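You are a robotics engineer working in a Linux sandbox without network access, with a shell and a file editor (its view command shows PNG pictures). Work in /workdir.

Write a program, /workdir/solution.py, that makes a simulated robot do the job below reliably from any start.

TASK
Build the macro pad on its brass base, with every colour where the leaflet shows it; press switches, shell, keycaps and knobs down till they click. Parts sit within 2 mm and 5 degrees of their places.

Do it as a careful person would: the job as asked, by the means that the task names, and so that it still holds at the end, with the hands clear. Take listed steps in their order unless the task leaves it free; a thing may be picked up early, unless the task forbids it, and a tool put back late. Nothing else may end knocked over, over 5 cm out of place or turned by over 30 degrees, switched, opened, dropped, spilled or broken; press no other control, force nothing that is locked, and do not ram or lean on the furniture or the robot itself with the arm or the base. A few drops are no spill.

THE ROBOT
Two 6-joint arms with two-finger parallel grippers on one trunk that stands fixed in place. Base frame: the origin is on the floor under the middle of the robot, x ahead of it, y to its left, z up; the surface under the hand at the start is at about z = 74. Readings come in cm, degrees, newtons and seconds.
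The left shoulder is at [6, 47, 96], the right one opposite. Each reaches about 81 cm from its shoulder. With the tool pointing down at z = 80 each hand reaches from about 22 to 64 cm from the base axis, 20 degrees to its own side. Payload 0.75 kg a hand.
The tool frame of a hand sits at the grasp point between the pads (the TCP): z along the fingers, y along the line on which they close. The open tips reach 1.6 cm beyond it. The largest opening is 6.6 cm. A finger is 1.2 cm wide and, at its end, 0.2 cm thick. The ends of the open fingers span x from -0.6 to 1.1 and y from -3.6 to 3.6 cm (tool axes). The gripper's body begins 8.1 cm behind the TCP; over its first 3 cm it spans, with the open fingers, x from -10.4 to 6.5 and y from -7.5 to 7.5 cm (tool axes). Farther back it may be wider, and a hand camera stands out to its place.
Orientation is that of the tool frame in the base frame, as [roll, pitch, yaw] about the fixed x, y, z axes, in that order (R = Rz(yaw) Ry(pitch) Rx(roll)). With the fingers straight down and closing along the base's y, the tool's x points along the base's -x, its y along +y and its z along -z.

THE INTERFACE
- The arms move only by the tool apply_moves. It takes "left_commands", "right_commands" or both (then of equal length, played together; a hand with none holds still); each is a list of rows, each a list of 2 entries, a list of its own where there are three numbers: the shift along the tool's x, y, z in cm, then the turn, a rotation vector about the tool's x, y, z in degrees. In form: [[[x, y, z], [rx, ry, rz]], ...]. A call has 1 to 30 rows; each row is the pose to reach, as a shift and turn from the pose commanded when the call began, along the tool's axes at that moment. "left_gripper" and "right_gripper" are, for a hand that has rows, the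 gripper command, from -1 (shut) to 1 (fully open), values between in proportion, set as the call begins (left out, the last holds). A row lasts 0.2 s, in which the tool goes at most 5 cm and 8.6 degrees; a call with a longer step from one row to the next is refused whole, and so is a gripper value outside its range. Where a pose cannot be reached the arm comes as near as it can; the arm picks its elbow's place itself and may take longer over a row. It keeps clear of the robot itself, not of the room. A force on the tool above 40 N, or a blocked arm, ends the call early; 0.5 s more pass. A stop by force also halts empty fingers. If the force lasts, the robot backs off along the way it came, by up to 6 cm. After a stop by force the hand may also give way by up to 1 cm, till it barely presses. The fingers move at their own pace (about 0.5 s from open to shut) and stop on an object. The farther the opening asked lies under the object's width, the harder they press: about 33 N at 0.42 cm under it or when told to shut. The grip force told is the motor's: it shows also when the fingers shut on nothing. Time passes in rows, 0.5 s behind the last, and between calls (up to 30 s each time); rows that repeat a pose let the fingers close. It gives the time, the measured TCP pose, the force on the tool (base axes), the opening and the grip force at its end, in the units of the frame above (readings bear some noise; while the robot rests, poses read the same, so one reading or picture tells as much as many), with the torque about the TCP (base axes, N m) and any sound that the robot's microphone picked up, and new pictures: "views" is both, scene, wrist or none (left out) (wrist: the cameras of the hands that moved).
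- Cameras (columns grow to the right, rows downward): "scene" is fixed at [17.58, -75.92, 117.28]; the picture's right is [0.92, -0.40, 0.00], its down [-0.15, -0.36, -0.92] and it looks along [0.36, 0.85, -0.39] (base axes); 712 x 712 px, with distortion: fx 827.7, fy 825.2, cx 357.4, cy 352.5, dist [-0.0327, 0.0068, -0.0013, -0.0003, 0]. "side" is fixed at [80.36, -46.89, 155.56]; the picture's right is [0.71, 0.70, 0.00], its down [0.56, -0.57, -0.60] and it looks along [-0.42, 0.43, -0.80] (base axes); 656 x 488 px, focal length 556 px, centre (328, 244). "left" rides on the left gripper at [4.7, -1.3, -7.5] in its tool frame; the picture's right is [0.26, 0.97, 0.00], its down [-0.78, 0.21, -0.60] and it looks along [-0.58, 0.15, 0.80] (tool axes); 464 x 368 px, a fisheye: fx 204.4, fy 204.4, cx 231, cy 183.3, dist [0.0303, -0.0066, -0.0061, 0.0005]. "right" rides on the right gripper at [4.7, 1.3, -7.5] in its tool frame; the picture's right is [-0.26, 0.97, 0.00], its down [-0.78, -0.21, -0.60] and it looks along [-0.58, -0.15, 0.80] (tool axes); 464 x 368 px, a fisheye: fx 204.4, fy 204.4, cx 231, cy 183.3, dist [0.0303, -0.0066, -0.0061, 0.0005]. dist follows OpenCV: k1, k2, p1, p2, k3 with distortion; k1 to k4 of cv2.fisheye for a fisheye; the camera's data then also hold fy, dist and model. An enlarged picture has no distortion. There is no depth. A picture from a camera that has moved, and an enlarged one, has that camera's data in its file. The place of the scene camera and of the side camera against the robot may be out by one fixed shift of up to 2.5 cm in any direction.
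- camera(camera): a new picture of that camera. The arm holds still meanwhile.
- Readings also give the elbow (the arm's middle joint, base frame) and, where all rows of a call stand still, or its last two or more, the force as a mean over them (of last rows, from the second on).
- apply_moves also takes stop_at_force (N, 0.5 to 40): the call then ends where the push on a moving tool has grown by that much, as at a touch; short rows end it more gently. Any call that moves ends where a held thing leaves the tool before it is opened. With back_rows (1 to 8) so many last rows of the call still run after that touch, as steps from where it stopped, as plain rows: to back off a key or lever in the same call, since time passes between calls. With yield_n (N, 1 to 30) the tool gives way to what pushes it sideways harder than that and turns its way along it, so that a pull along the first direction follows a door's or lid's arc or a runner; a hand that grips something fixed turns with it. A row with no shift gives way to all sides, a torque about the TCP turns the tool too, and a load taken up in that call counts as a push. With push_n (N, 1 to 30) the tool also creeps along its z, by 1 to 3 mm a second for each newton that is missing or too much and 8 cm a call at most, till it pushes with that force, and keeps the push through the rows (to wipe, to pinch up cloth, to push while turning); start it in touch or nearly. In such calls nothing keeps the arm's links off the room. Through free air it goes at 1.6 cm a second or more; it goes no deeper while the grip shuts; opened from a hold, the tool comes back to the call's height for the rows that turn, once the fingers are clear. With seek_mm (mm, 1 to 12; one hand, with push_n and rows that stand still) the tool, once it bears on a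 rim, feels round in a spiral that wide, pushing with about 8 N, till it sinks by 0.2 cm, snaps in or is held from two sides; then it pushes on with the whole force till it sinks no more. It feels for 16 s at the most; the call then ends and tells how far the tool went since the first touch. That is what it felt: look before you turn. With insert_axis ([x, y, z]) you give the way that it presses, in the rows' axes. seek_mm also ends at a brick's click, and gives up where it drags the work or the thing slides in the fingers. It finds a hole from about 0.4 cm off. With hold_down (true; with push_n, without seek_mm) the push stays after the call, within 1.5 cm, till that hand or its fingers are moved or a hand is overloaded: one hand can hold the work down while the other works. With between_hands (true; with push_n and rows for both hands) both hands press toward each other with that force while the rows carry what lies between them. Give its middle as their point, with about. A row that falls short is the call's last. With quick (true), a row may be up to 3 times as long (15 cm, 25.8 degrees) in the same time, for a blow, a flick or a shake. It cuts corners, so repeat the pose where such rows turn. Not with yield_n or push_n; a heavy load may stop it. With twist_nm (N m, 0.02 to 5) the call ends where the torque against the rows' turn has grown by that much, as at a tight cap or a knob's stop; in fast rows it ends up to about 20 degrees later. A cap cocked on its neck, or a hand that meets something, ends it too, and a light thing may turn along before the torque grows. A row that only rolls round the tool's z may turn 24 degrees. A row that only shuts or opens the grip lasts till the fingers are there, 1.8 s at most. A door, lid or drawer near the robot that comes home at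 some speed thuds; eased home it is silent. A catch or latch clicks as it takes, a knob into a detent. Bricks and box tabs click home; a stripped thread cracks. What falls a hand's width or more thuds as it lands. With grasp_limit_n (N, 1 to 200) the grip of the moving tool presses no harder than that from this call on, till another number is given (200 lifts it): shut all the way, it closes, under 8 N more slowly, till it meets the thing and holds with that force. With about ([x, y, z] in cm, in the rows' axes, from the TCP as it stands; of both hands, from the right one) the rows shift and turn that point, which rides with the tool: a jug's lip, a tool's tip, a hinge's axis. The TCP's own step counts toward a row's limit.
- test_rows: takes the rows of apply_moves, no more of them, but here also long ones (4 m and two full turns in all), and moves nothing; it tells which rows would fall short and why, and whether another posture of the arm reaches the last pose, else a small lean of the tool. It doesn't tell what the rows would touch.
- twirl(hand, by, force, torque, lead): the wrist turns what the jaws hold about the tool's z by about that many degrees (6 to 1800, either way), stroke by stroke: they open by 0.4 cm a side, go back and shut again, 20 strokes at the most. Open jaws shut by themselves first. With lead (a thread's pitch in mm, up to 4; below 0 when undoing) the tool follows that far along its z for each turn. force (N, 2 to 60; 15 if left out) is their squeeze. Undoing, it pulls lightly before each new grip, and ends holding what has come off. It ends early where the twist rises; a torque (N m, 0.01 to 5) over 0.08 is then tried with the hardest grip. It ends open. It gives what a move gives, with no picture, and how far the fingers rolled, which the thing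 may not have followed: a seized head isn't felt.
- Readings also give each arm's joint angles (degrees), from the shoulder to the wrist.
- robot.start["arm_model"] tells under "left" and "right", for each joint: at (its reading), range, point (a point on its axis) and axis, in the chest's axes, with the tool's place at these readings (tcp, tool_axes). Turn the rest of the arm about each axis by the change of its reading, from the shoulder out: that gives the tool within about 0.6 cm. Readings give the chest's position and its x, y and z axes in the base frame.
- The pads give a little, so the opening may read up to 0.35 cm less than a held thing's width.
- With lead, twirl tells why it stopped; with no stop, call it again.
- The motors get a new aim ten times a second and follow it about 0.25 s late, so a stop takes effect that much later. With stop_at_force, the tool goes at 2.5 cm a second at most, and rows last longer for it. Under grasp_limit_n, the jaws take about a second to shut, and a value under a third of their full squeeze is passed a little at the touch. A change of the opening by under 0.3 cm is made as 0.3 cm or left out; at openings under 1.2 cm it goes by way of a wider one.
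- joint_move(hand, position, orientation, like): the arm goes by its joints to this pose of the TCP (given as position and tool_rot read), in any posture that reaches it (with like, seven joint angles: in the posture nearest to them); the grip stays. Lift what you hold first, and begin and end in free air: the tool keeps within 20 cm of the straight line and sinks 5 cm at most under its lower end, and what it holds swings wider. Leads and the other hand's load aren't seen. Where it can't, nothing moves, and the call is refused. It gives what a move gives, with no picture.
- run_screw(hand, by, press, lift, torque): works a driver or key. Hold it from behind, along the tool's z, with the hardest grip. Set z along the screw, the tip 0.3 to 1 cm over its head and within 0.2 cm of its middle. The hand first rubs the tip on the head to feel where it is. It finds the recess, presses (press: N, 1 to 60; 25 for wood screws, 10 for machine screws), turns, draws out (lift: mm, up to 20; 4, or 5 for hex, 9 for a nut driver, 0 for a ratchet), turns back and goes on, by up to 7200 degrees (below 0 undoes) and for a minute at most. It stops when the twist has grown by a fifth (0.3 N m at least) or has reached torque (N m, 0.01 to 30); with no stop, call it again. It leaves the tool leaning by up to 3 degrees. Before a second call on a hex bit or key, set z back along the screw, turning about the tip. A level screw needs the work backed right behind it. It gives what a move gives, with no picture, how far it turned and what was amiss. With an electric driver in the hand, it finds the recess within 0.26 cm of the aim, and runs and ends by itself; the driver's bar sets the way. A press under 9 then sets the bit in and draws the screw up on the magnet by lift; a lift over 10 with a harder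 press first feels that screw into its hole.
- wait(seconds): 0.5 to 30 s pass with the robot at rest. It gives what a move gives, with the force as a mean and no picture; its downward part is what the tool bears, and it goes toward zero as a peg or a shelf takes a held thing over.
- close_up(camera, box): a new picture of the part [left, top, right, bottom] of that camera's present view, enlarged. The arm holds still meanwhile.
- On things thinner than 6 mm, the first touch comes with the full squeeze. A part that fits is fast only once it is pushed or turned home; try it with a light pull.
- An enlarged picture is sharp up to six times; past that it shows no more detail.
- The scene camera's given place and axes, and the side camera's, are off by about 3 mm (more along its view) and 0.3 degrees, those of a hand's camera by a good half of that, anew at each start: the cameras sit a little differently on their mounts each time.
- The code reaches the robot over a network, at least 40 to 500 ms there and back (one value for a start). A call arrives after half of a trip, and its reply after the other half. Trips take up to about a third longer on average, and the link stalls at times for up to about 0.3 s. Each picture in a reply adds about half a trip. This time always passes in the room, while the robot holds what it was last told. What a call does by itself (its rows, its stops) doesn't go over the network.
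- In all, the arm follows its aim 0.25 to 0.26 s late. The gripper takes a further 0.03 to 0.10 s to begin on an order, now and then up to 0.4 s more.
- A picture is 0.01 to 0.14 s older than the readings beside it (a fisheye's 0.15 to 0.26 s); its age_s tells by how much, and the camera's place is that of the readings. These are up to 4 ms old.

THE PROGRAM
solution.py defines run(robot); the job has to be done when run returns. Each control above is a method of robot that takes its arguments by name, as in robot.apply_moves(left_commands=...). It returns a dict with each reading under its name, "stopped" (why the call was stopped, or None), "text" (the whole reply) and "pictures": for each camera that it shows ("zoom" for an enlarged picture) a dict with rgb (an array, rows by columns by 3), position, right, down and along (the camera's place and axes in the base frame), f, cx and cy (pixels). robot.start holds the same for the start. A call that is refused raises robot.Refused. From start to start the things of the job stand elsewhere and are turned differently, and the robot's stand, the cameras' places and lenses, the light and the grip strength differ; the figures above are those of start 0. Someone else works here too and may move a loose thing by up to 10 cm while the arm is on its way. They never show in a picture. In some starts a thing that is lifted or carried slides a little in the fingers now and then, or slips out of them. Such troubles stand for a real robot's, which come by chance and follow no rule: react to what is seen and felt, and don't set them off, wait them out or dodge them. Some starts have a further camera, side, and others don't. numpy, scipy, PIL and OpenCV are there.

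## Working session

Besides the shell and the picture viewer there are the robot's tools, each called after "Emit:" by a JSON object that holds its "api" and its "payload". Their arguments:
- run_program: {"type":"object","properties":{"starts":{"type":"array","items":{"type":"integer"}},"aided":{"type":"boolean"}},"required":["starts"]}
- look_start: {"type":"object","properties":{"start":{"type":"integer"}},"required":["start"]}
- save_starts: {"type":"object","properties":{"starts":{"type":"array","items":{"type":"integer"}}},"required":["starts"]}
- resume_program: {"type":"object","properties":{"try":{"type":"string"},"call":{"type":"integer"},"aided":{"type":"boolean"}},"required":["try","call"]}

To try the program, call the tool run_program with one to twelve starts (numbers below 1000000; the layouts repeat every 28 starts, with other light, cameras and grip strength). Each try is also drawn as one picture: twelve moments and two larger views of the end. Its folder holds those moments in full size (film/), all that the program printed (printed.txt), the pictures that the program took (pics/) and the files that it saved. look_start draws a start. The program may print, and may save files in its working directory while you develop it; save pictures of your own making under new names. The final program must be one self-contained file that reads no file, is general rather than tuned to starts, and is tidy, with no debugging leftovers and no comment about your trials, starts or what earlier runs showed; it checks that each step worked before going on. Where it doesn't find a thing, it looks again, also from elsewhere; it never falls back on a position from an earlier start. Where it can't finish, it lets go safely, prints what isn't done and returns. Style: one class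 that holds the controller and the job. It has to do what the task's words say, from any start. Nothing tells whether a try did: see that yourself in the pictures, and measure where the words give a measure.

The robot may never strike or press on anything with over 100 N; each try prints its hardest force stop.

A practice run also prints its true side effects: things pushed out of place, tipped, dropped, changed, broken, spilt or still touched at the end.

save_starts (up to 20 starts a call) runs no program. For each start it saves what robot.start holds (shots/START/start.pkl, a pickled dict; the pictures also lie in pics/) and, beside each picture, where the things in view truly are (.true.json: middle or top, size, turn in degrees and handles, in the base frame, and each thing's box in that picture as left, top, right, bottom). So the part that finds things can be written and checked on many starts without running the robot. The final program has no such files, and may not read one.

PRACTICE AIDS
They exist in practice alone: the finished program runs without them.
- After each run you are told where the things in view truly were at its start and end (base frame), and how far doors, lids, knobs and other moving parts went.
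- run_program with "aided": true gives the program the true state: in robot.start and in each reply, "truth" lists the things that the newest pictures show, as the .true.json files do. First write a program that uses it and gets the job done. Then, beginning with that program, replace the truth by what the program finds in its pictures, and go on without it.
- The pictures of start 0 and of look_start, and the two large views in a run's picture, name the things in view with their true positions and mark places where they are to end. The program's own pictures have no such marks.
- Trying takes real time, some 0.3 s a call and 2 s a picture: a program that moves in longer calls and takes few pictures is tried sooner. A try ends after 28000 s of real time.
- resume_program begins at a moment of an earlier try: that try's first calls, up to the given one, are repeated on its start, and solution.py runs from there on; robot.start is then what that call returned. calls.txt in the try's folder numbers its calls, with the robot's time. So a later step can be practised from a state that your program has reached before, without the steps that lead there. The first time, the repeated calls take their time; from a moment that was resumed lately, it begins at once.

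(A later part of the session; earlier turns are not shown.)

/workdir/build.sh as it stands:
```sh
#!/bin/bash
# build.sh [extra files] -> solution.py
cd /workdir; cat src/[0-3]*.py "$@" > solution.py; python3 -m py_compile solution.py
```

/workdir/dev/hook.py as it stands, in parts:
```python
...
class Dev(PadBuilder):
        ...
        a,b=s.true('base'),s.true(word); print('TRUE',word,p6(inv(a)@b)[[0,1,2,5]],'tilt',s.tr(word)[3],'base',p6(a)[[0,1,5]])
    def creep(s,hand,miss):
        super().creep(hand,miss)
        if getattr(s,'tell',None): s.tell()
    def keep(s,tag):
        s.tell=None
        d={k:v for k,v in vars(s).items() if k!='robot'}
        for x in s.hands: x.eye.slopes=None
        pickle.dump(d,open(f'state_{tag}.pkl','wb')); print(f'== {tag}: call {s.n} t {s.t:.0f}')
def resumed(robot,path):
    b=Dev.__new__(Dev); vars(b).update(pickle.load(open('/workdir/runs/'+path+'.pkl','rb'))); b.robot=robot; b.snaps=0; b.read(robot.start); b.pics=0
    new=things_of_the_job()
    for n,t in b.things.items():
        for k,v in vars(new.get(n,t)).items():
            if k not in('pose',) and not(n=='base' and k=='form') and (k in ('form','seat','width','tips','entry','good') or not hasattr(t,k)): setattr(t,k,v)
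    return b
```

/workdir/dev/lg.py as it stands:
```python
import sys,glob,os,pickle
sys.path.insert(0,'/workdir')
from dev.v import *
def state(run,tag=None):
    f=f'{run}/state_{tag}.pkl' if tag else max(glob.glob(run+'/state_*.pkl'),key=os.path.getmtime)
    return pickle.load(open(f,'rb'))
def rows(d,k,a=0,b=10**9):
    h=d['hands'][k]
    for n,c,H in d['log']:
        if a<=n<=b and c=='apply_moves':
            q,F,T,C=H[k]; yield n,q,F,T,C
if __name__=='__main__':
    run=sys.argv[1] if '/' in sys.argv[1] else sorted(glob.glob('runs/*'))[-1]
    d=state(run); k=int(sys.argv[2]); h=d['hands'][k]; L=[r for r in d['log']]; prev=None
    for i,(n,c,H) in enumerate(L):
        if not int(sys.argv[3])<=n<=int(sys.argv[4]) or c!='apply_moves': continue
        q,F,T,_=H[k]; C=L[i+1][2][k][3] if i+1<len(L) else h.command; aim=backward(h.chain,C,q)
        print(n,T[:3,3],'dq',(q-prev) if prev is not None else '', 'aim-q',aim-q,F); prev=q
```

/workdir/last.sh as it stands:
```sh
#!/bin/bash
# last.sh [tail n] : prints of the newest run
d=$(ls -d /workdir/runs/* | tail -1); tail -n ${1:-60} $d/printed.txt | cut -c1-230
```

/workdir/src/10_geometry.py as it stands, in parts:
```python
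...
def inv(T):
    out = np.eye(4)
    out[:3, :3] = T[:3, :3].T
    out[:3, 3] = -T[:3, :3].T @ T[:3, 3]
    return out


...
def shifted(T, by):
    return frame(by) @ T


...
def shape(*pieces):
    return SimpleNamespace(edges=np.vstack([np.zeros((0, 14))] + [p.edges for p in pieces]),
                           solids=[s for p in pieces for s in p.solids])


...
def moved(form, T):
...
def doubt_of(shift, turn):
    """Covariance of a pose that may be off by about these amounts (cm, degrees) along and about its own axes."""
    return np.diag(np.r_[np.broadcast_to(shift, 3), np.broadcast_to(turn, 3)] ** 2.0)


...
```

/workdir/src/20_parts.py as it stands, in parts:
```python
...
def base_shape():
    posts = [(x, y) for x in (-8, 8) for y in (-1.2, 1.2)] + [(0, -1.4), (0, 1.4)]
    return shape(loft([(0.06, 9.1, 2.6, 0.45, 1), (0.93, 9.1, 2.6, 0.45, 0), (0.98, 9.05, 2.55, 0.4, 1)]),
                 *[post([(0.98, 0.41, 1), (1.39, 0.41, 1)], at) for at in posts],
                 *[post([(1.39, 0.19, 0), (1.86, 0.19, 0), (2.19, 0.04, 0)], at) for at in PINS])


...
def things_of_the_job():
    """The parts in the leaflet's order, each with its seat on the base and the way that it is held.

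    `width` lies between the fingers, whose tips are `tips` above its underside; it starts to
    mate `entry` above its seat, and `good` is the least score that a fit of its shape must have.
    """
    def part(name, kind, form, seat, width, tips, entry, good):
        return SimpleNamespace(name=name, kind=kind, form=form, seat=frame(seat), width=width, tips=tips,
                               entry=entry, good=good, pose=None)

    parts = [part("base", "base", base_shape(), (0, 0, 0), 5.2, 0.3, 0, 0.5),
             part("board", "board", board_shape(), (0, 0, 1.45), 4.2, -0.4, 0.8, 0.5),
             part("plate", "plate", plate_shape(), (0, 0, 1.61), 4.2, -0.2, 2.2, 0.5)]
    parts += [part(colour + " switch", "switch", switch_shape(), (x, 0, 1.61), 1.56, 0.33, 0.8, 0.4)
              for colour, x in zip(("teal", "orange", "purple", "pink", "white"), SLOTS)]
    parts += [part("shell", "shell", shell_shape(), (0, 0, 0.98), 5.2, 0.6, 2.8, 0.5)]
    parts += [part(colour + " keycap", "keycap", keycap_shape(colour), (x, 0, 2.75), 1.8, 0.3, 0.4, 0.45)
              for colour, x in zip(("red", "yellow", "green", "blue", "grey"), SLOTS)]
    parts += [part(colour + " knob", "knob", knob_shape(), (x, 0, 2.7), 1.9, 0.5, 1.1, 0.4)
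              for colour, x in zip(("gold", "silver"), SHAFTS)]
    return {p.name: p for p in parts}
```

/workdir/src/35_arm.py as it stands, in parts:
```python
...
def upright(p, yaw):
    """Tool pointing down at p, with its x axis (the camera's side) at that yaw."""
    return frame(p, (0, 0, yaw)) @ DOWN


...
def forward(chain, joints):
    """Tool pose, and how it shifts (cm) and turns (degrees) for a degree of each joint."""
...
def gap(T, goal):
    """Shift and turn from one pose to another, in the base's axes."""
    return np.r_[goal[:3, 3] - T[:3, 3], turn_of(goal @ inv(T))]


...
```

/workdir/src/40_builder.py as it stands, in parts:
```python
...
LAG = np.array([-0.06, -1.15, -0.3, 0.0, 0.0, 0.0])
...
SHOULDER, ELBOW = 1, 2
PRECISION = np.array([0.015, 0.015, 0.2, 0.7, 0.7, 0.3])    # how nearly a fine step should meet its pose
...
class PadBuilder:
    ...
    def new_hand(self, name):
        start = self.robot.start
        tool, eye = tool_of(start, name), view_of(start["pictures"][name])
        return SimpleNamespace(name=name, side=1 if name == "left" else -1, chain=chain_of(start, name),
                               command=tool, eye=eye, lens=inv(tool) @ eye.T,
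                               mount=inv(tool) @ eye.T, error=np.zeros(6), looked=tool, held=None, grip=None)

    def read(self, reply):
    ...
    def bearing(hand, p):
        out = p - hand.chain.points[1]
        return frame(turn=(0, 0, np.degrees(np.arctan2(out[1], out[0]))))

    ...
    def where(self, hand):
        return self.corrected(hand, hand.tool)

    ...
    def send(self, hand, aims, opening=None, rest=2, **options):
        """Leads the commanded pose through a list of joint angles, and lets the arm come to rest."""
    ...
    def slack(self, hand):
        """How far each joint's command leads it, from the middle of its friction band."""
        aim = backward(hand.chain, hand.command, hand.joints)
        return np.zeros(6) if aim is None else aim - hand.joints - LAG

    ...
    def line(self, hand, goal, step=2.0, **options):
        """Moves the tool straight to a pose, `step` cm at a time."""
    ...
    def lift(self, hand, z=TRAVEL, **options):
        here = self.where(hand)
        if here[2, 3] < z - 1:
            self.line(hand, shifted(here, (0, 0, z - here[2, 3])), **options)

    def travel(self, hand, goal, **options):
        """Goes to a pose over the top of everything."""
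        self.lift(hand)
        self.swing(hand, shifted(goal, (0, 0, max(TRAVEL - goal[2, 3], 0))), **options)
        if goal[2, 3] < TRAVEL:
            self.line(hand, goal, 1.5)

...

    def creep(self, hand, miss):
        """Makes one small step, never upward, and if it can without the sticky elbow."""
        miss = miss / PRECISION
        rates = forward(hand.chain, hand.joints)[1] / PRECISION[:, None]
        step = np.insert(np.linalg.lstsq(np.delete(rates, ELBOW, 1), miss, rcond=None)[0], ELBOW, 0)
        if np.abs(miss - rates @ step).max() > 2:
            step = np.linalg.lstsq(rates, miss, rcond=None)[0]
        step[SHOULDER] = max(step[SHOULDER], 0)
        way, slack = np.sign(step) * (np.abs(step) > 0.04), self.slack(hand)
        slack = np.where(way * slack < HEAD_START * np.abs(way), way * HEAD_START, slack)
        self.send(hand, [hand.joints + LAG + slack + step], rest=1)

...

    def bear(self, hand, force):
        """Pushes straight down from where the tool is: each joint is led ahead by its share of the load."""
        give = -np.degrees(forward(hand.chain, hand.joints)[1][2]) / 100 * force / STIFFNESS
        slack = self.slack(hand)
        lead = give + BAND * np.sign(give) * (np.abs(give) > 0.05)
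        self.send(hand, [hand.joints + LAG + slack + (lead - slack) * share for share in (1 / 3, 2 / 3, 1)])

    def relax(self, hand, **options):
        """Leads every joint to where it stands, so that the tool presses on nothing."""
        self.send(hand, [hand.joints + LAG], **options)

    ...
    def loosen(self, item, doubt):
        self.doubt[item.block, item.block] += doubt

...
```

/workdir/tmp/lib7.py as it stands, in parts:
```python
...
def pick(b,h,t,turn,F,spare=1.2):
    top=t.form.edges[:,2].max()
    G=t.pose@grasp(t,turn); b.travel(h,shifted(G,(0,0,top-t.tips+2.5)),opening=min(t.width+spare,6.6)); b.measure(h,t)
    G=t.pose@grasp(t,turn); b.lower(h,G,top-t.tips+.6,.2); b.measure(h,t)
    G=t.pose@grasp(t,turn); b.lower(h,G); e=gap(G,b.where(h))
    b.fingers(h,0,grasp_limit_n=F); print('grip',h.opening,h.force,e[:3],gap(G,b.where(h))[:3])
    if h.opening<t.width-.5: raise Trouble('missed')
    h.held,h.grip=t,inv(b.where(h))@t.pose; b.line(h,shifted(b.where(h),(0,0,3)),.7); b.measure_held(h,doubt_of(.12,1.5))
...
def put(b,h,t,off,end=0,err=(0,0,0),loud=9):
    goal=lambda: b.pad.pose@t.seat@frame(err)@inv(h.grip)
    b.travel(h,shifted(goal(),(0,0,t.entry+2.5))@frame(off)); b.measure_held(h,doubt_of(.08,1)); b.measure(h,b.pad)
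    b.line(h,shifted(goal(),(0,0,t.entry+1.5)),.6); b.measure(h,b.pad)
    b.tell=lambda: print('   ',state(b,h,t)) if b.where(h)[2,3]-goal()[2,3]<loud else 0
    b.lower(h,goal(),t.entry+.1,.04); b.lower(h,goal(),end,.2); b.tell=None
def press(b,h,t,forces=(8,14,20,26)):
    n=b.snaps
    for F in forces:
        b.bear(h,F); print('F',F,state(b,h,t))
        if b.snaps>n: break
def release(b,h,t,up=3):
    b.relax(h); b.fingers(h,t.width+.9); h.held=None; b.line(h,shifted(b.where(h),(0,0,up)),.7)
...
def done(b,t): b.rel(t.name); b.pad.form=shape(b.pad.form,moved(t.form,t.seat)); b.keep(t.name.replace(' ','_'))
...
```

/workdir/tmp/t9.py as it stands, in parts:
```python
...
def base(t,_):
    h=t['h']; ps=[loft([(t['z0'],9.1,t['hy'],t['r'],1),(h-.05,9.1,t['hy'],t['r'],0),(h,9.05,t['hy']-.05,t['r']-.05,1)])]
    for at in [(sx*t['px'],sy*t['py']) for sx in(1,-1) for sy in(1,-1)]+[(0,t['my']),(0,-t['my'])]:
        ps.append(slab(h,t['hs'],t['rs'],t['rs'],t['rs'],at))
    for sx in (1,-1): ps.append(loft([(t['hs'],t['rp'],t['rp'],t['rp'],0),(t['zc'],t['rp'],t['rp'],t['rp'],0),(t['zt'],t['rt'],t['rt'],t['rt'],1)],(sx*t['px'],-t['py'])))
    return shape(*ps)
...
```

```bash
cd /workdir && sed -i "s/print(n,T\[:3,3\],'dq',(q-prev) if prev is not None else '', 'aim-q',aim-q,F); prev=q/print(n,T[:3,3],'da',(aim-pa) if prev is not None else '','dq',(q-prev) if prev is not None else '', 'sl',aim-q-[-0.06,-1.15,-0.3,0,0,0],round(F[2])); prev=q; pa=aim/" dev/lg.py; python3 dev/lg.py - 1 253 300 | cut -c1-175 | tr -s ' '
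```

```text
253 [ 48.55 -16.32 85.53] da dq sl [-0.04 -1.43 0.09 -0.04 -0.17 -0.22] -2
254 [ 48.43 -16.17 80.99] da [ 0.22 5.89 2.93 0.39 -6.25 -0.27] dq [ 0.21 3.6 2.5 0.1 -6.1 -0.07] sl [-0.03 0.86 0.52 0.25 -0.33 -0.42] 1
256 [ 48.43 -16.2 80.26] da [-0. 0.78 0. -0.03 -0.67 0.54] dq [ 0.01 0.76 0.07 -0.1 -0.65 0.42] sl [-0.04 0.88 0.45 0.31 -0.35 -0.3 ] 1
257 [ 48.39 -16.21 79.71] da [-0. 0.45 0. 0.02 -0.48 -0.2 ] dq [-0.1 0.63 -0.05 0.34 -0.3 -0.27] sl [ 0.06 0.7 0.5 -0.01 -0.53 -0.23] 1
258 [ 48.51 -16.15 79.42] da [ 0.06 0.43 0. -0.22 -0.43 -0.05] dq [-0.03 0.2 0.22 0.03 -0.9 -0.37] sl [ 0.14 0.93 0.29 -0.26 -0.06 0.1 ] 1
259 [ 48.49 -16.32 79.01] da [ 0.07 0.23 0. -0.19 -0.14 0.17] dq [ 0.05 0.4 0.08 -0.54 -0.15 0.38] sl [ 0.17 0.76 0.21 0.09 -0.05 -0.11] 1
261 [ 48.42 -16.2 78.36] da [ 0.15 0.8 0. -0. -0.79 0.24] dq [ 0.15 0.67 0.08 0.02 -0.74 0.02] sl [ 0.16 0.9 0.13 0.07 -0.09 0.11] 1
262 [ 48.36 -16.21 77.92] da [ 0.03 0.41 0. -0.01 -0.5 0.03] dq [ 0.02 0.49 -0.02 0.04 -0.25 -0.01] sl [ 0.18 0.82 0.15 0.02 -0.35 0.16] 1
263 [ 48.29 -16.28 77.35] da [ 0.02 0.32 0. -0.03 -0.5 0.03] dq [ 0. 0.59 0.07 -0.05 -0.38 0.01] sl [ 0.2 0.55 0.08 0.04 -0.47 0.17] 1
264 [ 48.51 -16.06 77.34] da [ 0.02 -0. 0. -0.01 -0.46 0.01] dq [ 0.11 0.09 -0.18 -0.16 -0.67 0.28] sl [ 0.11 0.46 0.26 0.19 -0.26 -0.09] 2
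265 [ 48.49 -16.04 77.32] da [-0.2 -0. 0. 0.09 0.54 -0.14] dq [-0.07 0.05 -0.05 0.31 0.05 -0.22] sl [-0.02 0.41 0.3 -0.03 0.22 -0.01] 1
266 [ 48.48 -16.06 77.3 ] da [-0.02 -0. 0. -0.11 0.18 -0.01] dq [-0.01 -0.02 0.08 0. -0.06 -0.01] sl [-0.02 0.43 0.22 -0.14 0.47 -0.01] 0
267 [ 48.21 -16.28 77.12] da [-0.01 -0. 0. -0.09 0.14 -0.01] dq [-0.03 0.01 0.39 0.01 0.33 -0.04] sl [ 0. 0.42 -0.17 -0.24 0.28 0.02] 1
268 [ 48.24 -16.35 77.12] da [ 0. 0. 0. -0. 0. 0.] dq [ 0. -0.01 0.01 -0.25 0.03 0.03] sl [-0. 0.43 -0.18 0.01 0.25 -0. ] 2
269 [ 48.17 -16.47 79.68] da [ 0. -4.64 -0.7 -0.22 3.56 0.35] dq [-0.05 -2.62 -0.31 -0.1 3.19 0.5 ] sl [ 0.05 -1.59 -0.57 -0.12 0.62 -0.15] -2
271 [ 48.01 -16.57 84.94] da [ 0. -4.37 -2.48 -0.13 7.11 0.63] dq [-0.01 -4.48 -2.31 -0.02 7.23 0.23] sl [ 0.06 -1.48 -0.74 -0.22 0.5 0.25] -2
272 [30.44 -1.16 84.98] da [24.82 2.83 -0.44 3.84 0.79 23.79] dq [24.8 0.67 -1.16 3.29 1.28 23.9 ] sl [ 0.08 0.68 -0.02 0.33 0.01 0.13] 1
273 [30.45 -1.15 80.34] da [-0.08 3.72 2.99 0.2 -6.62 -1.03] dq [ 0.03 3.95 2. 0.08 -5.77 -0.4 ] sl [-0.03 0.45 0.97 0.45 -0.85 -0.49] 0
277 [28.43 -1.09 79.72] da [ 2.14 -4.1 4.38 0.13 -3.24 1.91] dq [ 1.92 -1.51 4.24 0.35 -3.26 1.29] sl [ 0.19 -2.14 1.11 0.23 -0.83 0.13] -2
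280 [28.33 -1.3 78.87] da [ 0.09 3.44 0. -0.34 -0.33 0.05] dq [ 0.08 0.54 0.77 -0.2 -1.1 0.07] sl [ 0.2 0.77 0.34 0.08 -0.05 0.11] 1
281 [28.34 -1.24 78.68] da [ 0.04 0.27 0. 0.09 -0.63 -0.25] dq [ 0.02 0.3 -0.18 0.01 -0.12 0.01] sl [ 0.22 0.73 0.51 0.17 -0.56 -0.15] 1
282 [28.35 -1.14 78.48] da [ 0.03 -0. 0. 0.08 -0.33 -0.07] dq [ 0.04 -0.07 0.54 0.07 -1.14 -0.1 ] sl [ 0.21 0.8 -0.03 0.17 0.25 -0.13] 1
283 [28.29 -1.13 78.43] da [-0.01 -0. 0. 0.07 -0.47 -0.07] dq [ 0.08 0.08 -0.04 -0.06 0.05 0.02] sl [ 0.12 0.72 0.01 0.29 -0.27 -0.22] 1
284 [28.35 -0.94 78.38] da [-0.22 -0. 0. 0.1 -0.17 -0.09] dq [ 0.02 0.07 -0.04 0.09 -0.55 -0.17] sl [-0.12 0.65 0.06 0.3 0.11 -0.14] 1
285 [28.36 -1.07 78.34] da [-0.09 0. 0. 0.05 0.25 0.01] dq [-0.16 -0.02 0.15 0.24 0.1 0.02] sl [-0.04 0.68 -0.1 0.11 0.26 -0.14] 1
286 [28.38 -1.13 78.17] da [ 0.03 0.47 0. -0.23 -0.59 -0.04] dq [-0.05 0.24 -0.1 -0.01 0.08 -0.04] sl [ 0.04 0.91 0. -0.11 -0.41 -0.14] 4
287 [28.4 -1.08 78.18] da [ 0.06 0.16 0. -0.08 -0.24 -0. ] dq [ 0. -0.06 0.1 0.02 -0.27 0.07] sl [ 0.1 1.13 -0.1 -0.21 -0.39 -0.21] 7
288 [28.41 -1.07 78.17] da [ 0.06 0.17 0. -0.08 -0.14 -0.05] dq [ 0.03 0. 0.01 -0.09 -0.07 0.07] sl [ 0.13 1.3 -0.11 -0.2 -0.46 -0.33] 12
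289 [28.48 -1.02 78.2 ] da [-0.13 -1.3 0.11 0.2 0.46 0.33] dq [-0.03 0.02 -0.12 -0.05 -0.04 -0.01] sl [ 0.03 -0.02 0.12 0.05 0.04 0.01] 4
290 [28.43 -0.99 78.24] da [ 0. 0. -0. 0. 0. -0.] dq [ 0.05 -0.09 0.1 0.06 -0.09 0.01] sl [-0.02 0.07 0.02 -0.01 0.13 -0. ] 0
291 [28.39 -1.09 80.37] da [-0. -3.78 -0.91 -0.28 3.17 0.54] dq [ 0.02 -2.06 -0.57 -0.24 2.99 0.6 ] sl [-0.04 -1.65 -0.32 -0.05 0.31 -0.06] -2
292 [28.51 -1.07 80.61] da [-0. -0. 0. 0. -0. -0.] dq [-0.02 -0.09 -0.34 -0.26 0.42 0.13] sl [-0.02 -1.56 0.02 0.21 -0.11 -0.19] -2
293 [28.38 -0.8 80.29] da [ 1.12 2.74 0. -2.41 -0.78 1.27] dq [ 1.02 0.25 0.09 -2.1 -1. 1.29] sl [ 0.08 0.94 -0.07 -0.1 0.1 -0.22] 1
294 [28.34 -0.82 79.89] da [ 0.41 0.24 0. -0.92 -0.41 0.51] dq [ 0.43 0.49 -0.12 -1.14 -0.13 0.33] sl [ 0.06 0.69 0.05 0.12 -0.17 -0.04] 0
295 [28.29 -0.91 79.53] da [ 0.15 0.37 0. -0.4 -0.23 0.02] dq [-0.01 0.4 0.01 0.04 -0.05 -0.03] sl [ 0.22 0.66 0.03 -0.33 -0.35 0.01] 1
296 [28.32 -0.71 79.49] da [ 0.16 -0. 0. -0.27 -0.28 0.03] dq [ 0.28 0.07 -0.08 -0.59 -0.49 0.02] sl [ 0.1 0.59 0.11 -0.02 -0.14 0.02] 1
297 [28.32 -0.71 79.47] da [-0.02 -0. 0. 0.15 0.36 0.01] dq [-0. 0.02 0. 0. -0.02 -0. ] sl [0.07 0.57 0.11 0.13 0.24 0.03] 0
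298 [28.3 -0.73 79.44] da [-0.02 -0. 0. 0.08 0.14 0.01] dq [-0.01 0.07 -0.07 0.04 0.13 -0.02] sl [0.06 0.5 0.17 0.17 0.25 0.07] 1
299 [28.26 -0.76 79.21] da [-0.02 0.56 0. 0.06 -0.42 0.02] dq [-0.03 0.11 0.27 0.15 -0.43 -0.11] sl [ 0.06 0.95 -0.1 0.07 0.25 0.19] 2
300 [28.24 -0.77 79.13] da [-0.06 1.25 0.88 -0.09 -0.28 -0.19] dq [ 0.01 0.05 0.08 0. -0.13 0.01] sl [-0.01 2.16 0.7 -0.02 0.1 -0.01] 15
```

```bash
cd /workdir && cat > tmp/e13.py <<'E'
def run(robot):
    b=resumed(robot,'023_start9/state_purple'); L,R=b.hands; base=b.pad
    b.lift(R,85); b.line(R,upright((28.4,-1,82),-90),.7); rng=np.random.default_rng(0)
    def stairs(tag,j,steps,pattern=(),rest=1,down=0):
        a=R.joints+LAG+b.slack(R); S=[];P=[];J=forward(R.chain,R.joints)[1]
        for s in steps:
            a=a.copy(); a[j]+=s; a[1]+=down; a[4]-=down*.9; e=np.eye(6)[j]
            b.send(R,[a+e*p for p in pattern]+[a],rest=rest); S.append(b.slack(R))
        S=np.array(S); P=(J[:2]@S[2:].T).T
        print(tag,'sd',S[2:].std(0),P.std(0),'\n    ',' '.join(f'{x:.2f}' for x in S[:,j]))
    stairs('p-.1',4,[-.1]*16); stairs('p+.1',4,[.1]*16); stairs('p-.3',4,[-.3]*10); stairs('p+.3',4,[.3]*10)
    r=rng.normal(size=14)*.25
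    stairs('rand',4,r); stairs('rand dith',4,r,(1,)); stairs('rand dith2',4,r,(1,-.7,.4)); stairs('roll',3,[.1]*12)
    b.relax(R); stairs('rand down',4,r*.6,down=.2)
E
./build.sh src/40_builder.py dev/hook.py tmp/lib7.py tmp/e13.py
```

```text
(no output)
```

Emit:
{"api": "resume_program", "payload": {"try": "023_start9", "call": 251}}

```text
start 9: the program ran to its end; ended at 489 s after 123 calls; force stops 0; side effects: none; picture: runs/027_start9/film.png
truly, at the start (base frame, cm): green pad board middle [55.0, 41.5, 76.4], turned -90.0 degrees; silver pad plate middle [63.1, 41.5, 75.4], turned -90.0 degrees; cream pad shell middle [45.2, 41.8, 76.1], turned -101.0 degrees; teal pad switch middle [56.5, -15.7, 75.8], turned -90.0 degrees; orange pad switch middle [56.5, -3.1, 75.8], turned -90.0 degrees; purple pad switch middle [56.5, -19.9, 75.8], turned -90.0 degrees; pink pad switch middle [56.5, -7.3, 75.8], turned -90.0 degrees; white pad switch middle [56.5, -11.5, 75.8], turned -90.0 degrees; red pad keycap middle [51.5, -7.1, 75.0], turned -90.0 degrees; yellow pad keycap middle [51.5, -20.3, 75.0], turned -90.0 degrees; green pad keycap middle [51.5, -11.5, 75.0], turned -90.0 degrees; blue pad keycap middle [51.5, -2.7, 75.0], turned -90.0 degrees; grey pad keycap middle [51.5, -15.9, 75.0], turned -90.0 degrees; gold pad knob middle [46.5, -15.0, 75.1], turned -90.0 degrees; silver pad knob middle [46.5, -8.0, 75.1], turned -90.0 degrees; black key parts tray middle [51.5, -11.5, 74.7], turned -90.0 degrees
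truly, at the end (base frame, cm): green pad board middle [28.3, -1.7, 76.7], turned -90.0 degrees; silver pad plate middle [28.3, -1.8, 76.0], turned -90.0 degrees; cream pad shell middle [45.2, 41.8, 76.1], turned -101.0 degrees; teal pad switch middle [28.3, 4.6, 76.3], turned -90.0 degrees; orange pad switch middle [28.3, 2.7, 76.3], turned -90.0 degrees; purple pad switch middle [28.3, 0.8, 76.3], turned -90.0 degrees; pink pad switch middle [48.5, -16.4, 75.8], turned -91.0 degrees; white pad switch middle [48.5, -20.5, 75.8], turned -90.0 degrees; red pad keycap middle [43.3, -16.1, 75.0], turned -91.0 degrees; yellow pad keycap middle [43.0, -29.3, 75.0], turned -90.0 degrees; green pad keycap middle [43.3, -20.5, 75.0], turned -91.0 degrees; blue pad keycap middle [43.5, -11.7, 75.0], turned -91.0 degrees; grey pad keycap middle [43.4, -24.9, 75.0], turned -91.0 degrees; gold pad knob middle [38.4, -24.0, 75.1], turned -90.0 degrees; silver pad knob middle [39.0, -13.1, 75.1], turned -87.0 degrees; brass pad base middle [28.4, -1.7, 75.1], turned -90.0 degrees
p-.1 sd [0.05 0.12 0.07 0.03 0.21 0.05] [0.06 0.04] 
     -0.07 -0.15 -0.22 -0.16 -0.38 0.01 -0.20 -0.37 -0.42 0.15 0.04 -0.12 -0.16 -0.34 -0.45 0.24
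p+.1 sd [0.02 0.08 0.07 0.02 0.11 0.04] [0.02 0.06] 
     0.34 0.10 0.13 0.24 0.34 0.07 0.12 0.21 0.29 -0.12 0.12 0.22 0.06 0.08 0.15 0.27
p-.3 sd [0.01 0.06 0.07 0.03 0.11 0.02] [0.01 0.03] 
     -0.05 -0.21 -0.45 -0.35 -0.37 -0.48 -0.49 -0.40 -0.21 -0.17
p+.3 sd [0.02 0.03 0.05 0.07 0.21 0.04] [0.02 0.06] 
     0.34 0.65 0.60 0.24 0.52 -0.04 0.23 -0.02 0.27 0.13
rand sd [0.02 0.03 0.08 0.03 0.16 0.17] [0.03 0.05] 
     0.14 0.07 0.22 0.30 0.20 0.32 0.16 0.39 0.21 -0.23 0.11 0.15 0.00 -0.02
rand dith sd [0.05 0.04 0.1  0.06 0.24 0.06] [0.06 0.07] 
     -0.34 -0.14 -0.54 0.18 -0.38 -0.28 -0.50 -0.26 -0.47 0.16 -0.29 -0.29 -0.49 -0.03
rand dith2 sd [0.02 0.02 0.11 0.04 0.1  0.06] [0.03 0.03] 
     -0.12 0.19 0.16 0.08 0.08 -0.05 0.10 -0.02 0.06 -0.14 -0.09 -0.03 0.08 -0.14
roll sd [0.03 0.02 0.04 0.15 0.05 0.08] [0.03 0.03] 
     0.21 0.32 0.02 0.12 0.22 0.32 0.42 0.46 0.17 0.27 0.38 0.48
rand down sd [0.02 0.1  0.11 0.07 0.22 0.04] [0.04 0.08] 
     -0.42 -0.66 -0.58 -0.59 -0.58 -0.59 -0.11 0.12 -0.10 -0.33 -0.49 -0.25 -0.43 -0.42
```

```bash
cd /workdir && cat > tmp/e14.py <<'E'
def run(robot):
    b=resumed(robot,'023_start9/state_purple'); L,R=b.hands; rng=np.random.default_rng(0)
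    def trial(h,tag,pattern,amp,p,yaw,rest=1):
        E=[];S=[];Z=[]
        for rep in range(2):
            top=upright(np.array(p)+rng.normal(size=3)*(1,1,0),yaw); b.line(h,shifted(top,(0,0,2)),1); b.line(h,top,.7)
            for k in range(8):
                goal=shifted(top,(0,0,-.3*(k+1))); miss=gap(b.where(h),goal)/PRECISION; rates=forward(h.chain,h.joints)[1]/PRECISION[:,None]
                step=np.insert(np.linalg.lstsq(np.delete(rates,2,1),miss,rcond=None)[0],2,0); step[1]=max(step[1],0)
                sl=b.slack(h); sl[1]=max(sl[1],.8); a=np.array(amp); sl[a>0]=0
                if a[0]==0: sl[0]=.15*np.sign(step[0]) if abs(step[0])>.03 else sl[0]
                aim=h.joints+LAG+sl+step; b.send(h,[aim+a*q for q in pattern]+[aim],rest=rest)
                if k: E.append(inv(b.bearing(h,top[:3,3]))[:3,:3]@gap(b.where(h),goal)[:3]); S.append(b.slack(h))
        print(h.name[0],tag,'mean',np.mean(E,0),'sd',np.std(E,0),'max',np.abs(E).max(0),'sl',np.mean(S,0),np.std(S,0))
    b.lift(R,85)
    for h,p,yaw in ((R,(29,0,83),-90),(L,(52,30,84),90)):
        b.travel(h,upright(p,yaw))
        trial(h,'A',(1,-.7,.4),(0,0,0,.8,1,.8),p,yaw)
        trial(h,'A+w',(1,-.7,.4),(.4,0,0,.8,1,.8),p,yaw)
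        trial(h,'C+w',(.8,-.6,.45,-.3),(.5,0,0,1,1,1),p,yaw)
        trial(h,'D+w',(1.2,-1,.8,-.6,.4,-.2),(.35,0,0,.8,1,.8),p,yaw)
E
./build.sh src/40_builder.py dev/hook.py tmp/lib7.py tmp/e14.py
```

```text
(no output)
```

Emit:
{"api": "resume_program", "payload": {"try": "023_start9", "call": 251}}

```text
start 9: the program ran to its end; ended at 652 s after 165 calls; force stops 0; side effects: none; picture: runs/028_start9/film.png
truly, at the start (base frame, cm): green pad board middle [55.0, 41.5, 76.4], turned -90.0 degrees; silver pad plate middle [63.1, 41.5, 75.4], turned -90.0 degrees; cream pad shell middle [45.2, 41.8, 76.1], turned -101.0 degrees; teal pad switch middle [56.5, -15.7, 75.8], turned -90.0 degrees; orange pad switch middle [56.5, -3.1, 75.8], turned -90.0 degrees; purple pad switch middle [56.5, -19.9, 75.8], turned -90.0 degrees; pink pad switch middle [56.5, -7.3, 75.8], turned -90.0 degrees; white pad switch middle [56.5, -11.5, 75.8], turned -90.0 degrees; red pad keycap middle [51.5, -7.1, 75.0], turned -90.0 degrees; yellow pad keycap middle [51.5, -20.3, 75.0], turned -90.0 degrees; green pad keycap middle [51.5, -11.5, 75.0], turned -90.0 degrees; blue pad keycap middle [51.5, -2.7, 75.0], turned -90.0 degrees; grey pad keycap middle [51.5, -15.9, 75.0], turned -90.0 degrees; gold pad knob middle [46.5, -15.0, 75.1], turned -90.0 degrees; silver pad knob middle [46.5, -8.0, 75.1], turned -90.0 degrees; black key parts tray middle [51.5, -11.5, 74.7], turned -90.0 degrees
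truly, at the end (base frame, cm): green pad board middle [28.3, -1.7, 76.7], turned -90.0 degrees; silver pad plate middle [28.3, -1.8, 76.0], turned -90.0 degrees; cream pad shell middle [45.2, 41.8, 76.1], turned -101.0 degrees; teal pad switch middle [28.3, 4.6, 76.3], turned -90.0 degrees; orange pad switch middle [28.3, 2.7, 76.3], turned -90.0 degrees; purple pad switch middle [28.3, 0.8, 76.3], turned -90.0 degrees; pink pad switch middle [48.5, -16.4, 75.8], turned -91.0 degrees; white pad switch middle [48.5, -20.5, 75.8], turned -90.0 degrees; red pad keycap middle [43.3, -16.1, 75.0], turned -91.0 degrees; yellow pad keycap middle [43.0, -29.3, 75.0], turned -90.0 degrees; green pad keycap middle [43.3, -20.5, 75.0], turned -91.0 degrees; blue pad keycap middle [43.5, -11.7, 75.0], turned -91.0 degrees; grey pad keycap middle [43.4, -24.9, 75.0], turned -91.0 degrees; gold pad knob middle [38.4, -24.0, 75.1], turned -90.0 degrees; silver pad knob middle [39.0, -13.1, 75.1], turned -87.0 degrees; brass pad base middle [28.4, -1.7, 75.1], turned -90.0 degrees
r A mean [ 0.1  -0.    0.12] sd [0.04 0.07 0.07] max [0.19 0.12 0.27] sl [ 0.04  0.67  0.15  0.01 -0.15 -0.12] [0.1  0.08 0.12 0.09 0.17 0.14]
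r A+w mean [ 0.07 -0.03  0.09] sd [0.05 0.04 0.11] max [0.15 0.1  0.3 ] sl [-0.05  0.71  0.02  0.07 -0.12 -0.12] [0.05 0.13 0.1  0.1  0.12 0.12]
r C+w mean [0.08 0.09 0.09] sd [0.06 0.03 0.08] max [0.2  0.15 0.22] sl [ 0.05  0.73  0.07  0.14 -0.09 -0.08] [0.05 0.11 0.18 0.09 0.19 0.07]
r D+w mean [0.02 0.01 0.07] sd [0.08 0.04 0.08] max [0.17 0.08 0.17] sl [-0.03  0.76 -0.07  0.12  0.01 -0.11] [0.06 0.12 0.16 0.13 0.12 0.12]
l A mean [0.1  0.   0.15] sd [0.05 0.04 0.07] max [0.18 0.11 0.3 ] sl [ 0.13  0.63  0.12 -0.02 -0.14  0.06] [0.04 0.09 0.11 0.08 0.09 0.09]
l A+w mean [ 0.16 -0.03  0.27] sd [0.09 0.05 0.13] max [0.38 0.1  0.56] sl [ 0.03  0.57  0.1   0.04 -0.16  0.01] [0.07 0.11 0.15 0.09 0.17 0.18]
l C+w mean [ 0.14 -0.04  0.34] sd [0.06 0.05 0.15] max [0.23 0.11 0.58] sl [-0.    0.56  0.17  0.13 -0.08 -0.01] [0.05 0.08 0.08 0.07 0.13 0.11]
l D+w mean [ 0.18 -0.06  0.34] sd [0.07 0.04 0.17] max [0.35 0.11 0.61] sl [ 0.04  0.54  0.26  0.1  -0.21  0.04] [0.04 0.11 0.11 0.08 0.1  0.09]
```

```bash
cd /workdir
python3 - <<'E'
s=open('src/40_builder.py').read()
a=s.index("    def creep(self"); e=s.index("    def bear(self")
s=s[:a]+'''    def creep(self, hand, miss, shake=1.0):
        """Makes one small step, never upward. The sticky elbow stays if it can, and a fading shake frees the wrist."""
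        miss = miss / PRECISION
        rates = forward(hand.chain, hand.joints)[1] / PRECISION[:, None]
        step = np.insert(np.linalg.lstsq(np.delete(rates, ELBOW, 1), miss, rcond=None)[0], ELBOW, 0)
        if np.abs(miss - rates @ step).max() > 2:
            step = np.linalg.lstsq(rates, miss, rcond=None)[0]
        slack = np.where(SHAKE * shake > 0, hand.rest, self.slack(hand))
        if step[SHOULDER] > 0.05:
            slack[SHOULDER] = max(slack[SHOULDER], 0.55)
        else:
            step[SHOULDER], slack[SHOULDER] = 0, min(slack[SHOULDER], 0.3)
        aim = hand.joints + LAG + slack + step
        self.send(hand, [aim + SHAKE * shake * share for share in (1, -0.7, 0.4, 0)], rest=1)
        hand.rest += 0.3 * (shake == 1) * (np.clip(self.slack(hand), -0.3, 0.3) - hand.rest)

    def lower(self, hand, goal, height=0.0, within=0.05, shake=1.0):
        """Lets the tool down till it stands at a height over a pose, or bears on something. Gives the height reached."""
        stalls = trims = 0
        for _ in range(25):
            miss = gap(self.where(hand), goal)
            above = -miss[2] - height
            trims += above < 0.08
            if stalls >= 2 or trims > 4 or (above < 0.08 and np.hypot(*miss[:2]) < within):
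                break
            drop = np.clip(above, 0, max(0.3, above / 2)) * (above > 0.08)
            z = hand.tool[2, 3]
            self.creep(hand, np.r_[0.9 * miss[:2], -drop, 0.7 * miss[3:]], shake)
            stalls = (stalls + 1) * (drop > 0 and z - hand.tool[2, 3] < 0.25 * drop)
        return self.where(hand)[2, 3] - goal[2, 3]

'''+s[e:]
import re
s=re.sub(r"HEAD_START = .*\n","SHAKE = np.array([0.4, 0, 0, 0.8, 1.0, 0.8])\n",s)
s=s.replace("command=tool, eye=eye,","command=tool, rest=np.zeros(6), eye=eye,")
open('src/40_builder.py','w').write(s)
h=open('dev/hook.py').read()
h=h.replace("def creep(s,hand,miss):\n        super().creep(hand,miss)","def creep(s,*a,**k):\n        super().creep(*a,**k)")
h=h.replace("    new=things_of_the_job()","    for x in b.hands: x.rest=getattr(x,'rest',np.zeros(6))\n    new=things_of_the_job()")
open('dev/hook.py','w').write(h)
s=open('tmp/lib7.py').read()
s=s.replace("b.lower(h,goal(),end,.2); b.tell","b.lower(h,goal(),end,.2,.5); b.tell")
open('tmp/lib7.py','w').write(s)
s=open('src/20_parts.py').read()
s=s.replace("(x, 0, 2.75), 1.8, 0.3, 0.4","(x, 0, 2.85), 1.8, 0.2, 0.4").replace("(0, 0, 0.98), 5.2, 0.6","(0, 0, 1.08), 5.2, 0.6")
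open('src/20_parts.py','w').write(s)
E
cat > tmp/e15.py <<'E'
def run(robot):
    b=resumed(robot,'026_start9/state_shell'); L,R=b.hands; base=b.pad
    base.form=shape(base_shape(),*[moved(t.form,t.seat) for t in b.things.values() if t.kind in('board','plate','switch','shell')])
    try:
        b.travel(L,upright((40,25,88),90))
        for n,err in (('red keycap',(0,0,0)),('yellow keycap',(0,.15,0)),('gold knob',(0,0,0))):
            t=b.things[n]; b.loosen(t,doubt_of((.3,.3,0),(0,0,2))); pick(b,R,t,0,20 if t.kind=='keycap' else 200); b.keep('held_'+n[:3]); put(b,R,t,(0,-2,0),0,err,loud=1.5); press(b,R,t); release(b,R,t); done(b,t)
    finally: b.keep('end')
E
./build.sh src/40_builder.py dev/hook.py tmp/lib7.py tmp/e15.py
```

```text
(no output)
```

Emit:
{"api": "resume_program", "payload": {"try": "026_start9", "call": 410, "aided": true}}

```text
start 9: the program ran to its end; ended at 733 s after 125 calls; force stops 0; side effects: none; picture: runs/029_start9/film.png
truly, at the start (base frame, cm): green pad board middle [55.0, 41.5, 76.4], turned -90.0 degrees; silver pad plate middle [63.1, 41.5, 75.4], turned -90.0 degrees; cream pad shell middle [45.2, 41.8, 76.1], turned -101.0 degrees; teal pad switch middle [56.5, -15.7, 75.8], turned -90.0 degrees; orange pad switch middle [56.5, -3.1, 75.8], turned -90.0 degrees; purple pad switch middle [56.5, -19.9, 75.8], turned -90.0 degrees; pink pad switch middle [56.5, -7.3, 75.8], turned -90.0 degrees; white pad switch middle [56.5, -11.5, 75.8], turned -90.0 degrees; red pad keycap middle [51.5, -7.1, 75.0], turned -90.0 degrees; yellow pad keycap middle [51.5, -20.3, 75.0], turned -90.0 degrees; green pad keycap middle [51.5, -11.5, 75.0], turned -90.0 degrees; blue pad keycap middle [51.5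, -2.7, 75.0], turned -90.0 degrees; grey pad keycap middle [51.5, -15.9, 75.0], turned -90.0 degrees; gold pad knob middle [46.5, -15.0, 75.1], turned -90.0 degrees; silver pad knob middle [46.5, -8.0, 75.1], turned -90.0 degrees; black key parts tray middle [51.5, -11.5, 74.7], turned -90.0 degrees
truly, at the end (base frame, cm): green pad board middle [28.3, -1.8, 76.7], turned -90.0 degrees; silver pad plate middle [28.4, -1.8, 76.0], turned -90.0 degrees; cream pad shell middle [28.4, -1.8, 75.9], turned -90.0 degrees; teal pad switch middle [28.4, 4.6, 76.3], turned -90.0 degrees; orange pad switch middle [28.4, 2.7, 76.3], turned -90.0 degrees; purple pad switch middle [28.4, 0.8, 76.3], turned -90.0 degrees; pink pad switch middle [28.4, -1.1, 76.3], turned -90.0 degrees; white pad switch middle [28.4, -3.0, 76.3], turned -90.0 degrees; red pad keycap middle [28.4, 4.6, 77.3], turned -90.0 degrees; yellow pad keycap middle [28.4, 2.7, 77.3], turned -90.0 degrees; green pad keycap middle [43.0, -20.6, 75.0], turned -90.0 degrees; blue pad keycap middle [43.1, -11.8, 75.0], turned -91.0 degrees; grey pad keycap middle [43.1, -25.0, 75.0], turned -90.0 degrees; gold pad knob middle [28.4, -5.7, 77.6], turned -92.0 degrees; silver pad knob middle [38.6, -13.2, 75.1], turned -87.0 degrees; brass pad base middle [28.4, -1.8, 75.1], turned -90.0 degrees
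0.14 -90.35] d [ 0.   -0.02 -0.01  0.05  0.13 -0.09] 0.58 n1120 1.5s
    [ 0.09  0.27  1.2   0.32 -0.01 -0.02] [-0.7 -0.4 -0.2] 1.71
    [ 0.12  0.15  0.67  0.12 -0.31 -0.02] [-0.3 -1.8  1.4] 1.71
    [-0.03  0.2   0.46  0.12  0.19 -0.02] [-1.5 -4.4  0.9] 1.71
    [-0.    0.19  0.5   0.02  0.09 -0.02] [-0.3 -1.7  1.8] 1.71
    [-0.12  0.24  0.38  0.22  0.29 -0.02] [ 0.1 -0.4  0.2] 1.71
    [-0.13  0.18  0.33  0.12  0.29 -0.11] [-1.7 -3.5  7.2] 1.71
    [-0.13  0.19  0.34  0.12  0.09 -0.02] [-3.3 -5.6  6.8] 1.71
F 8 [ 0.02  0.11 -0.2   0.02 -0.21 -0.12] [ 1.8  4.8 13. ] 1.71
   SOUND 486 heard: snap
F 14 [ 0.08  0.1  -0.4   0.12 -0.11 -0.02] [ 1.7  5.6 18.9] 1.71
TRUE yellow keycap [-4.5  0.   2.8  0. ] tilt 0 base [ 28.4  -1.8 -90. ]
== yellow_keycap: call 492 t 668
  [496] v67 gold knob [ 38.28 -23.69  74.08   0.25   0.37 -89.18] d [-0.22  0.31 -0.32  0.25  0.37  0.82] 0.72 n275 0.2s
  [501] v68 gold knob [ 38.34 -23.74  74.35  -0.15   0.13 -89.12] d [ 0.02 -0.   -0.04 -0.15  0.13  0.09] 0.67 n317 0.1s
grip 1.8 [-1.5 -1.4  0.4] [-0.03  0.02  0.08] [-0.    0.03  0.08]
  [507] v69 held gold knob [ 38.36 -23.72  77.47   0.    -0.41 -89.05] d [ 0.02 -0.    0.05 -0.1  -0.22 -0.03] 0.62 n302 0.2s
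== held_gol: call 507 t 692
  [511] v70 held gold knob [ 30.5   -5.58  79.98  -0.42  -0.23 -90.26] d [ 0.    0.   -0.02 -0.23 -0.24 -0.01] 0.53 n301 0.3s
  [513] v71 base [ 28.61  -1.46  74.35   0.44   0.23 -90.5 ] d [ 0.07  0.05  0.24  0.4   0.22 -0.27] 0.70 n560 0.4s
  [516] v72 base [ 28.56  -1.52  74.16   0.12   0.11 -90.32] d [ 0.02 -0.01  0.05  0.07  0.1  -0.13] 0.58 n961 1.8s
    [ 0.03 -0.09  1.48  0.09 -0.19  0.1 ] [-0.5 -1.5  0.1] 1.8
    [-0.07 -0.05  1.2   0.09  0.01  0.1 ] [-0.9 -1.2  0.2] 1.8
    [ 0.03 -0.11  1.09 -0.11  0.01 -0.1 ] [-0.3  0.7  0. ] 1.8
    [-0.02  0.01  1.14  0.08  0.1   0.2 ] [-1.3 -2.   0.5] 1.8
    [-0.12  0.07  0.81  0.29  0.31  0.01] [-1.7 -3.  -0.1] 1.8
    [-0.15  0.08  0.54  0.19  0.41 -0.09] [-0.2 -0.1  1.4] 1.8
    [-0.06  0.01  0.18 -0.01  0.01  0.  ] [-0.3 -0.5  1.4] 1.8
    [-0.09  0.01  0.11 -0.11  0.21 -0.09] [-0.2 -1.1  4.7] 1.8
    [-0.14  0.05  0.11 -0.01  0.31  0.01] [-1.3 -2.8  6.6] 1.8
    [-0.11  0.05  0.11 -0.01  0.11  0.  ] [-2.4 -2.6  4.7] 1.8
F 8 [-0.1   0.03  0.08  0.09  0.01 -0.1 ] [ 2.5  2.1 15.2] 1.8
   SOUND 529 heard: snap
F 14 [-0.07  0.04 -0.11  0.19  0.11  0.  ] [ 2.5  4.  17.9] 1.8
TRUE gold knob [ 3.9  0.   2.9 -2. ] tilt 0 base [ 28.4  -1.8 -90. ]
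== gold_knob: call 535 t 732
== end: call 535 t 732
```

```bash
cd /workdir && ./last.sh 200 | cut -c1-130 | head -42
```

```text
  [415] v55 red keycap [ 43.12 -15.94  74.29  -0.38  -0.11 -90.58] d [-0.28  0.16 -0.11 -0.38 -0.11 -0.58] 0.86 n174 0.1s
  [420] v56 red keycap [ 43.11 -15.92  74.38  -0.37  -0.01 -90.6 ] d [-0.03  0.01 -0.02 -0.36 -0.   -0.04] 0.83 n203 0.2s
grip 1.71 [2.2 2.6 0. ] [-0.04  0.03 -0.18] [ 0.04  0.06 -0.21]
  [428] v57 held red keycap [ 43.3  -15.87  77.36  -0.62   0.48 -90.4 ] d [ 0.03  0.   -0.03 -0.9   0.88  0.17] 0.79 n183 0.2s
== held_red: call 428 t 572
  [432] v58 held red keycap [ 30.57   4.71  79.37  -0.33   0.27 -90.21] d [ 0.    0.01 -0.03  0.06  0.15  0.09] 0.82 n185 0.2s
  [434] v59 base [ 28.54  -1.54  74.18   0.13  -0.39 -89.86] d [ 0.02 -0.04  0.09  0.1  -0.41  0.46] 0.56 n1426 2.0s
  [437] v60 base [ 28.5   -1.5   74.09   0.24  -0.03 -90.37] d [-0.02 -0.01  0.    0.21 -0.05 -0.09] 0.62 n1217 0.6s
    [ 0.29 -0.2   0.7  -0.39 -0.9  -0.03] [-0.6 -1.6  0.8] 1.71
    [ 0.02  0.06  0.44  0.01 -0.21  0.08] [1.  1.1 0.8] 1.71
    [ 0.03  0.02  0.49  0.01 -0.31  0.08] [-0.5 -0.9  0.6] 1.71
    [-0.02 -0.03  0.23 -0.09 -0.2  -0.11] [-3.5 -6.7  1.2] 1.71
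    [ 0.01 -0.03  0.07 -0.09 -0.51 -0.02] [-1.7 -5.7  0.3] 1.71
F 8 [-0.02 -0.03 -0.09 -0.09 -0.51 -0.02] [-0.3 -0.5 12. ] 1.71
   SOUND 444 heard: snap
F 14 [-0.02  0.03 -0.19  0.11 -0.51  0.18] [ 0.7  1.3 18.7] 1.71
TRUE red keycap [-6.4 -0.1  2.8  0. ] tilt 0 base [ 28.4  -1.8 -90. ]
== red_keycap: call 450 t 602
  [454] v61 yellow keycap [ 42.99 -29.1   74.18  -0.1   -0.1  -90.82] d [-0.21  0.2  -0.22 -0.1  -0.11 -0.82] 0.83 n187 0.2s
  [459] v62 yellow keycap [ 43.01 -29.11  74.38  -0.15   0.07 -90.83] d [ 0.02 -0.   -0.01 -0.15  0.07 -0.03] 0.84 n220 0.1s
grip 1.71 [-0.1  0.4  1.2] [0.   0.04 0.02] [0.02 0.04 0.02]
  [468] v63 held yellow keycap [ 43.05 -29.11  77.47  -0.21  -1.03 -90.73] d [ 0.   -0.01  0.05 -0.4  -0.63 -0.01] 0.83 n173 0.2s
== held_yel: call 468 t 632
  [472] v64 held yellow keycap [ 30.69   2.83  79.14  -0.44   0.11 -90.35] d [ 0.01  0.02 -0.08 -0.16  0.02 -0.13] 0.85 n172 0.2s
  [474] v65 base [ 28.55  -1.45  74.28   0.09  -0.34 -90.16] d [ 0.02  0.05  0.18  0.06 -0.36  0.1 ] 0.55 n1341 2.6s
  [477] v66 base [ 28.53  -1.52  74.09   0.09   0.14 -90.35] d [ 0.   -0.02 -0.01  0.05  0.13 -0.09] 0.58 n1120 1.5s
    [ 0.09  0.27  1.2   0.32 -0.01 -0.02] [-0.7 -0.4 -0.2] 1.71
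    [ 0.12  0.15  0.67  0.12 -0.31 -0.02] [-0.3 -1.8  1.4] 1.71
    [-0.03  0.2   0.46  0.12  0.19 -0.02] [-1.5 -4.4  0.9] 1.71
    [-0.    0.19  0.5   0.02  0.09 -0.02] [-0.3 -1.7  1.8] 1.71
    [-0.12  0.24  0.38  0.22  0.29 -0.02] [ 0.1 -0.4  0.2] 1.71
    [-0.13  0.18  0.33  0.12  0.29 -0.11] [-1.7 -3.5  7.2] 1.71
    [-0.13  0.19  0.34  0.12  0.09 -0.02] [-3.3 -5.6  6.8] 1.71
F 8 [ 0.02  0.11 -0.2   0.02 -0.21 -0.12] [ 1.8  4.8 13. ] 1.71
   SOUND 486 heard: snap
F 14 [ 0.08  0.1  -0.4   0.12 -0.11 -0.02] [ 1.7  5.6 18.9] 1.71
TRUE yellow keycap [-4.5  0.   2.8  0. ] tilt 0 base [ 28.4  -1.8 -90. ]
== yellow_keycap: call 492 t 668
  [496] v67 gold knob [ 38.28 -23.69  74.08   0.25   0.37 -89.18] d [-0.22  0.31 -0.32  0.25  0.37  0.82] 0.72 n275 0.2s
  [501] v68 gold knob [ 38.34 -23.74  74.35  -0.15   0.13 -89.12] d [ 0.02 -0.   -0.04 -0.15  0.13  0.09] 0.67 n317 0.1s
grip 1.8 [-1.5 -1.4  0.4] [-0.03  0.02  0.08] [-0.    0.03  0.08]
  [507] v69 held gold knob [ 38.36 -23.72  77.47   0.    -0.41 -89.05] d [ 0.02 -0.    0.05 -0.1  -0.22 -0.03] 0.62 n302 0.2s
```

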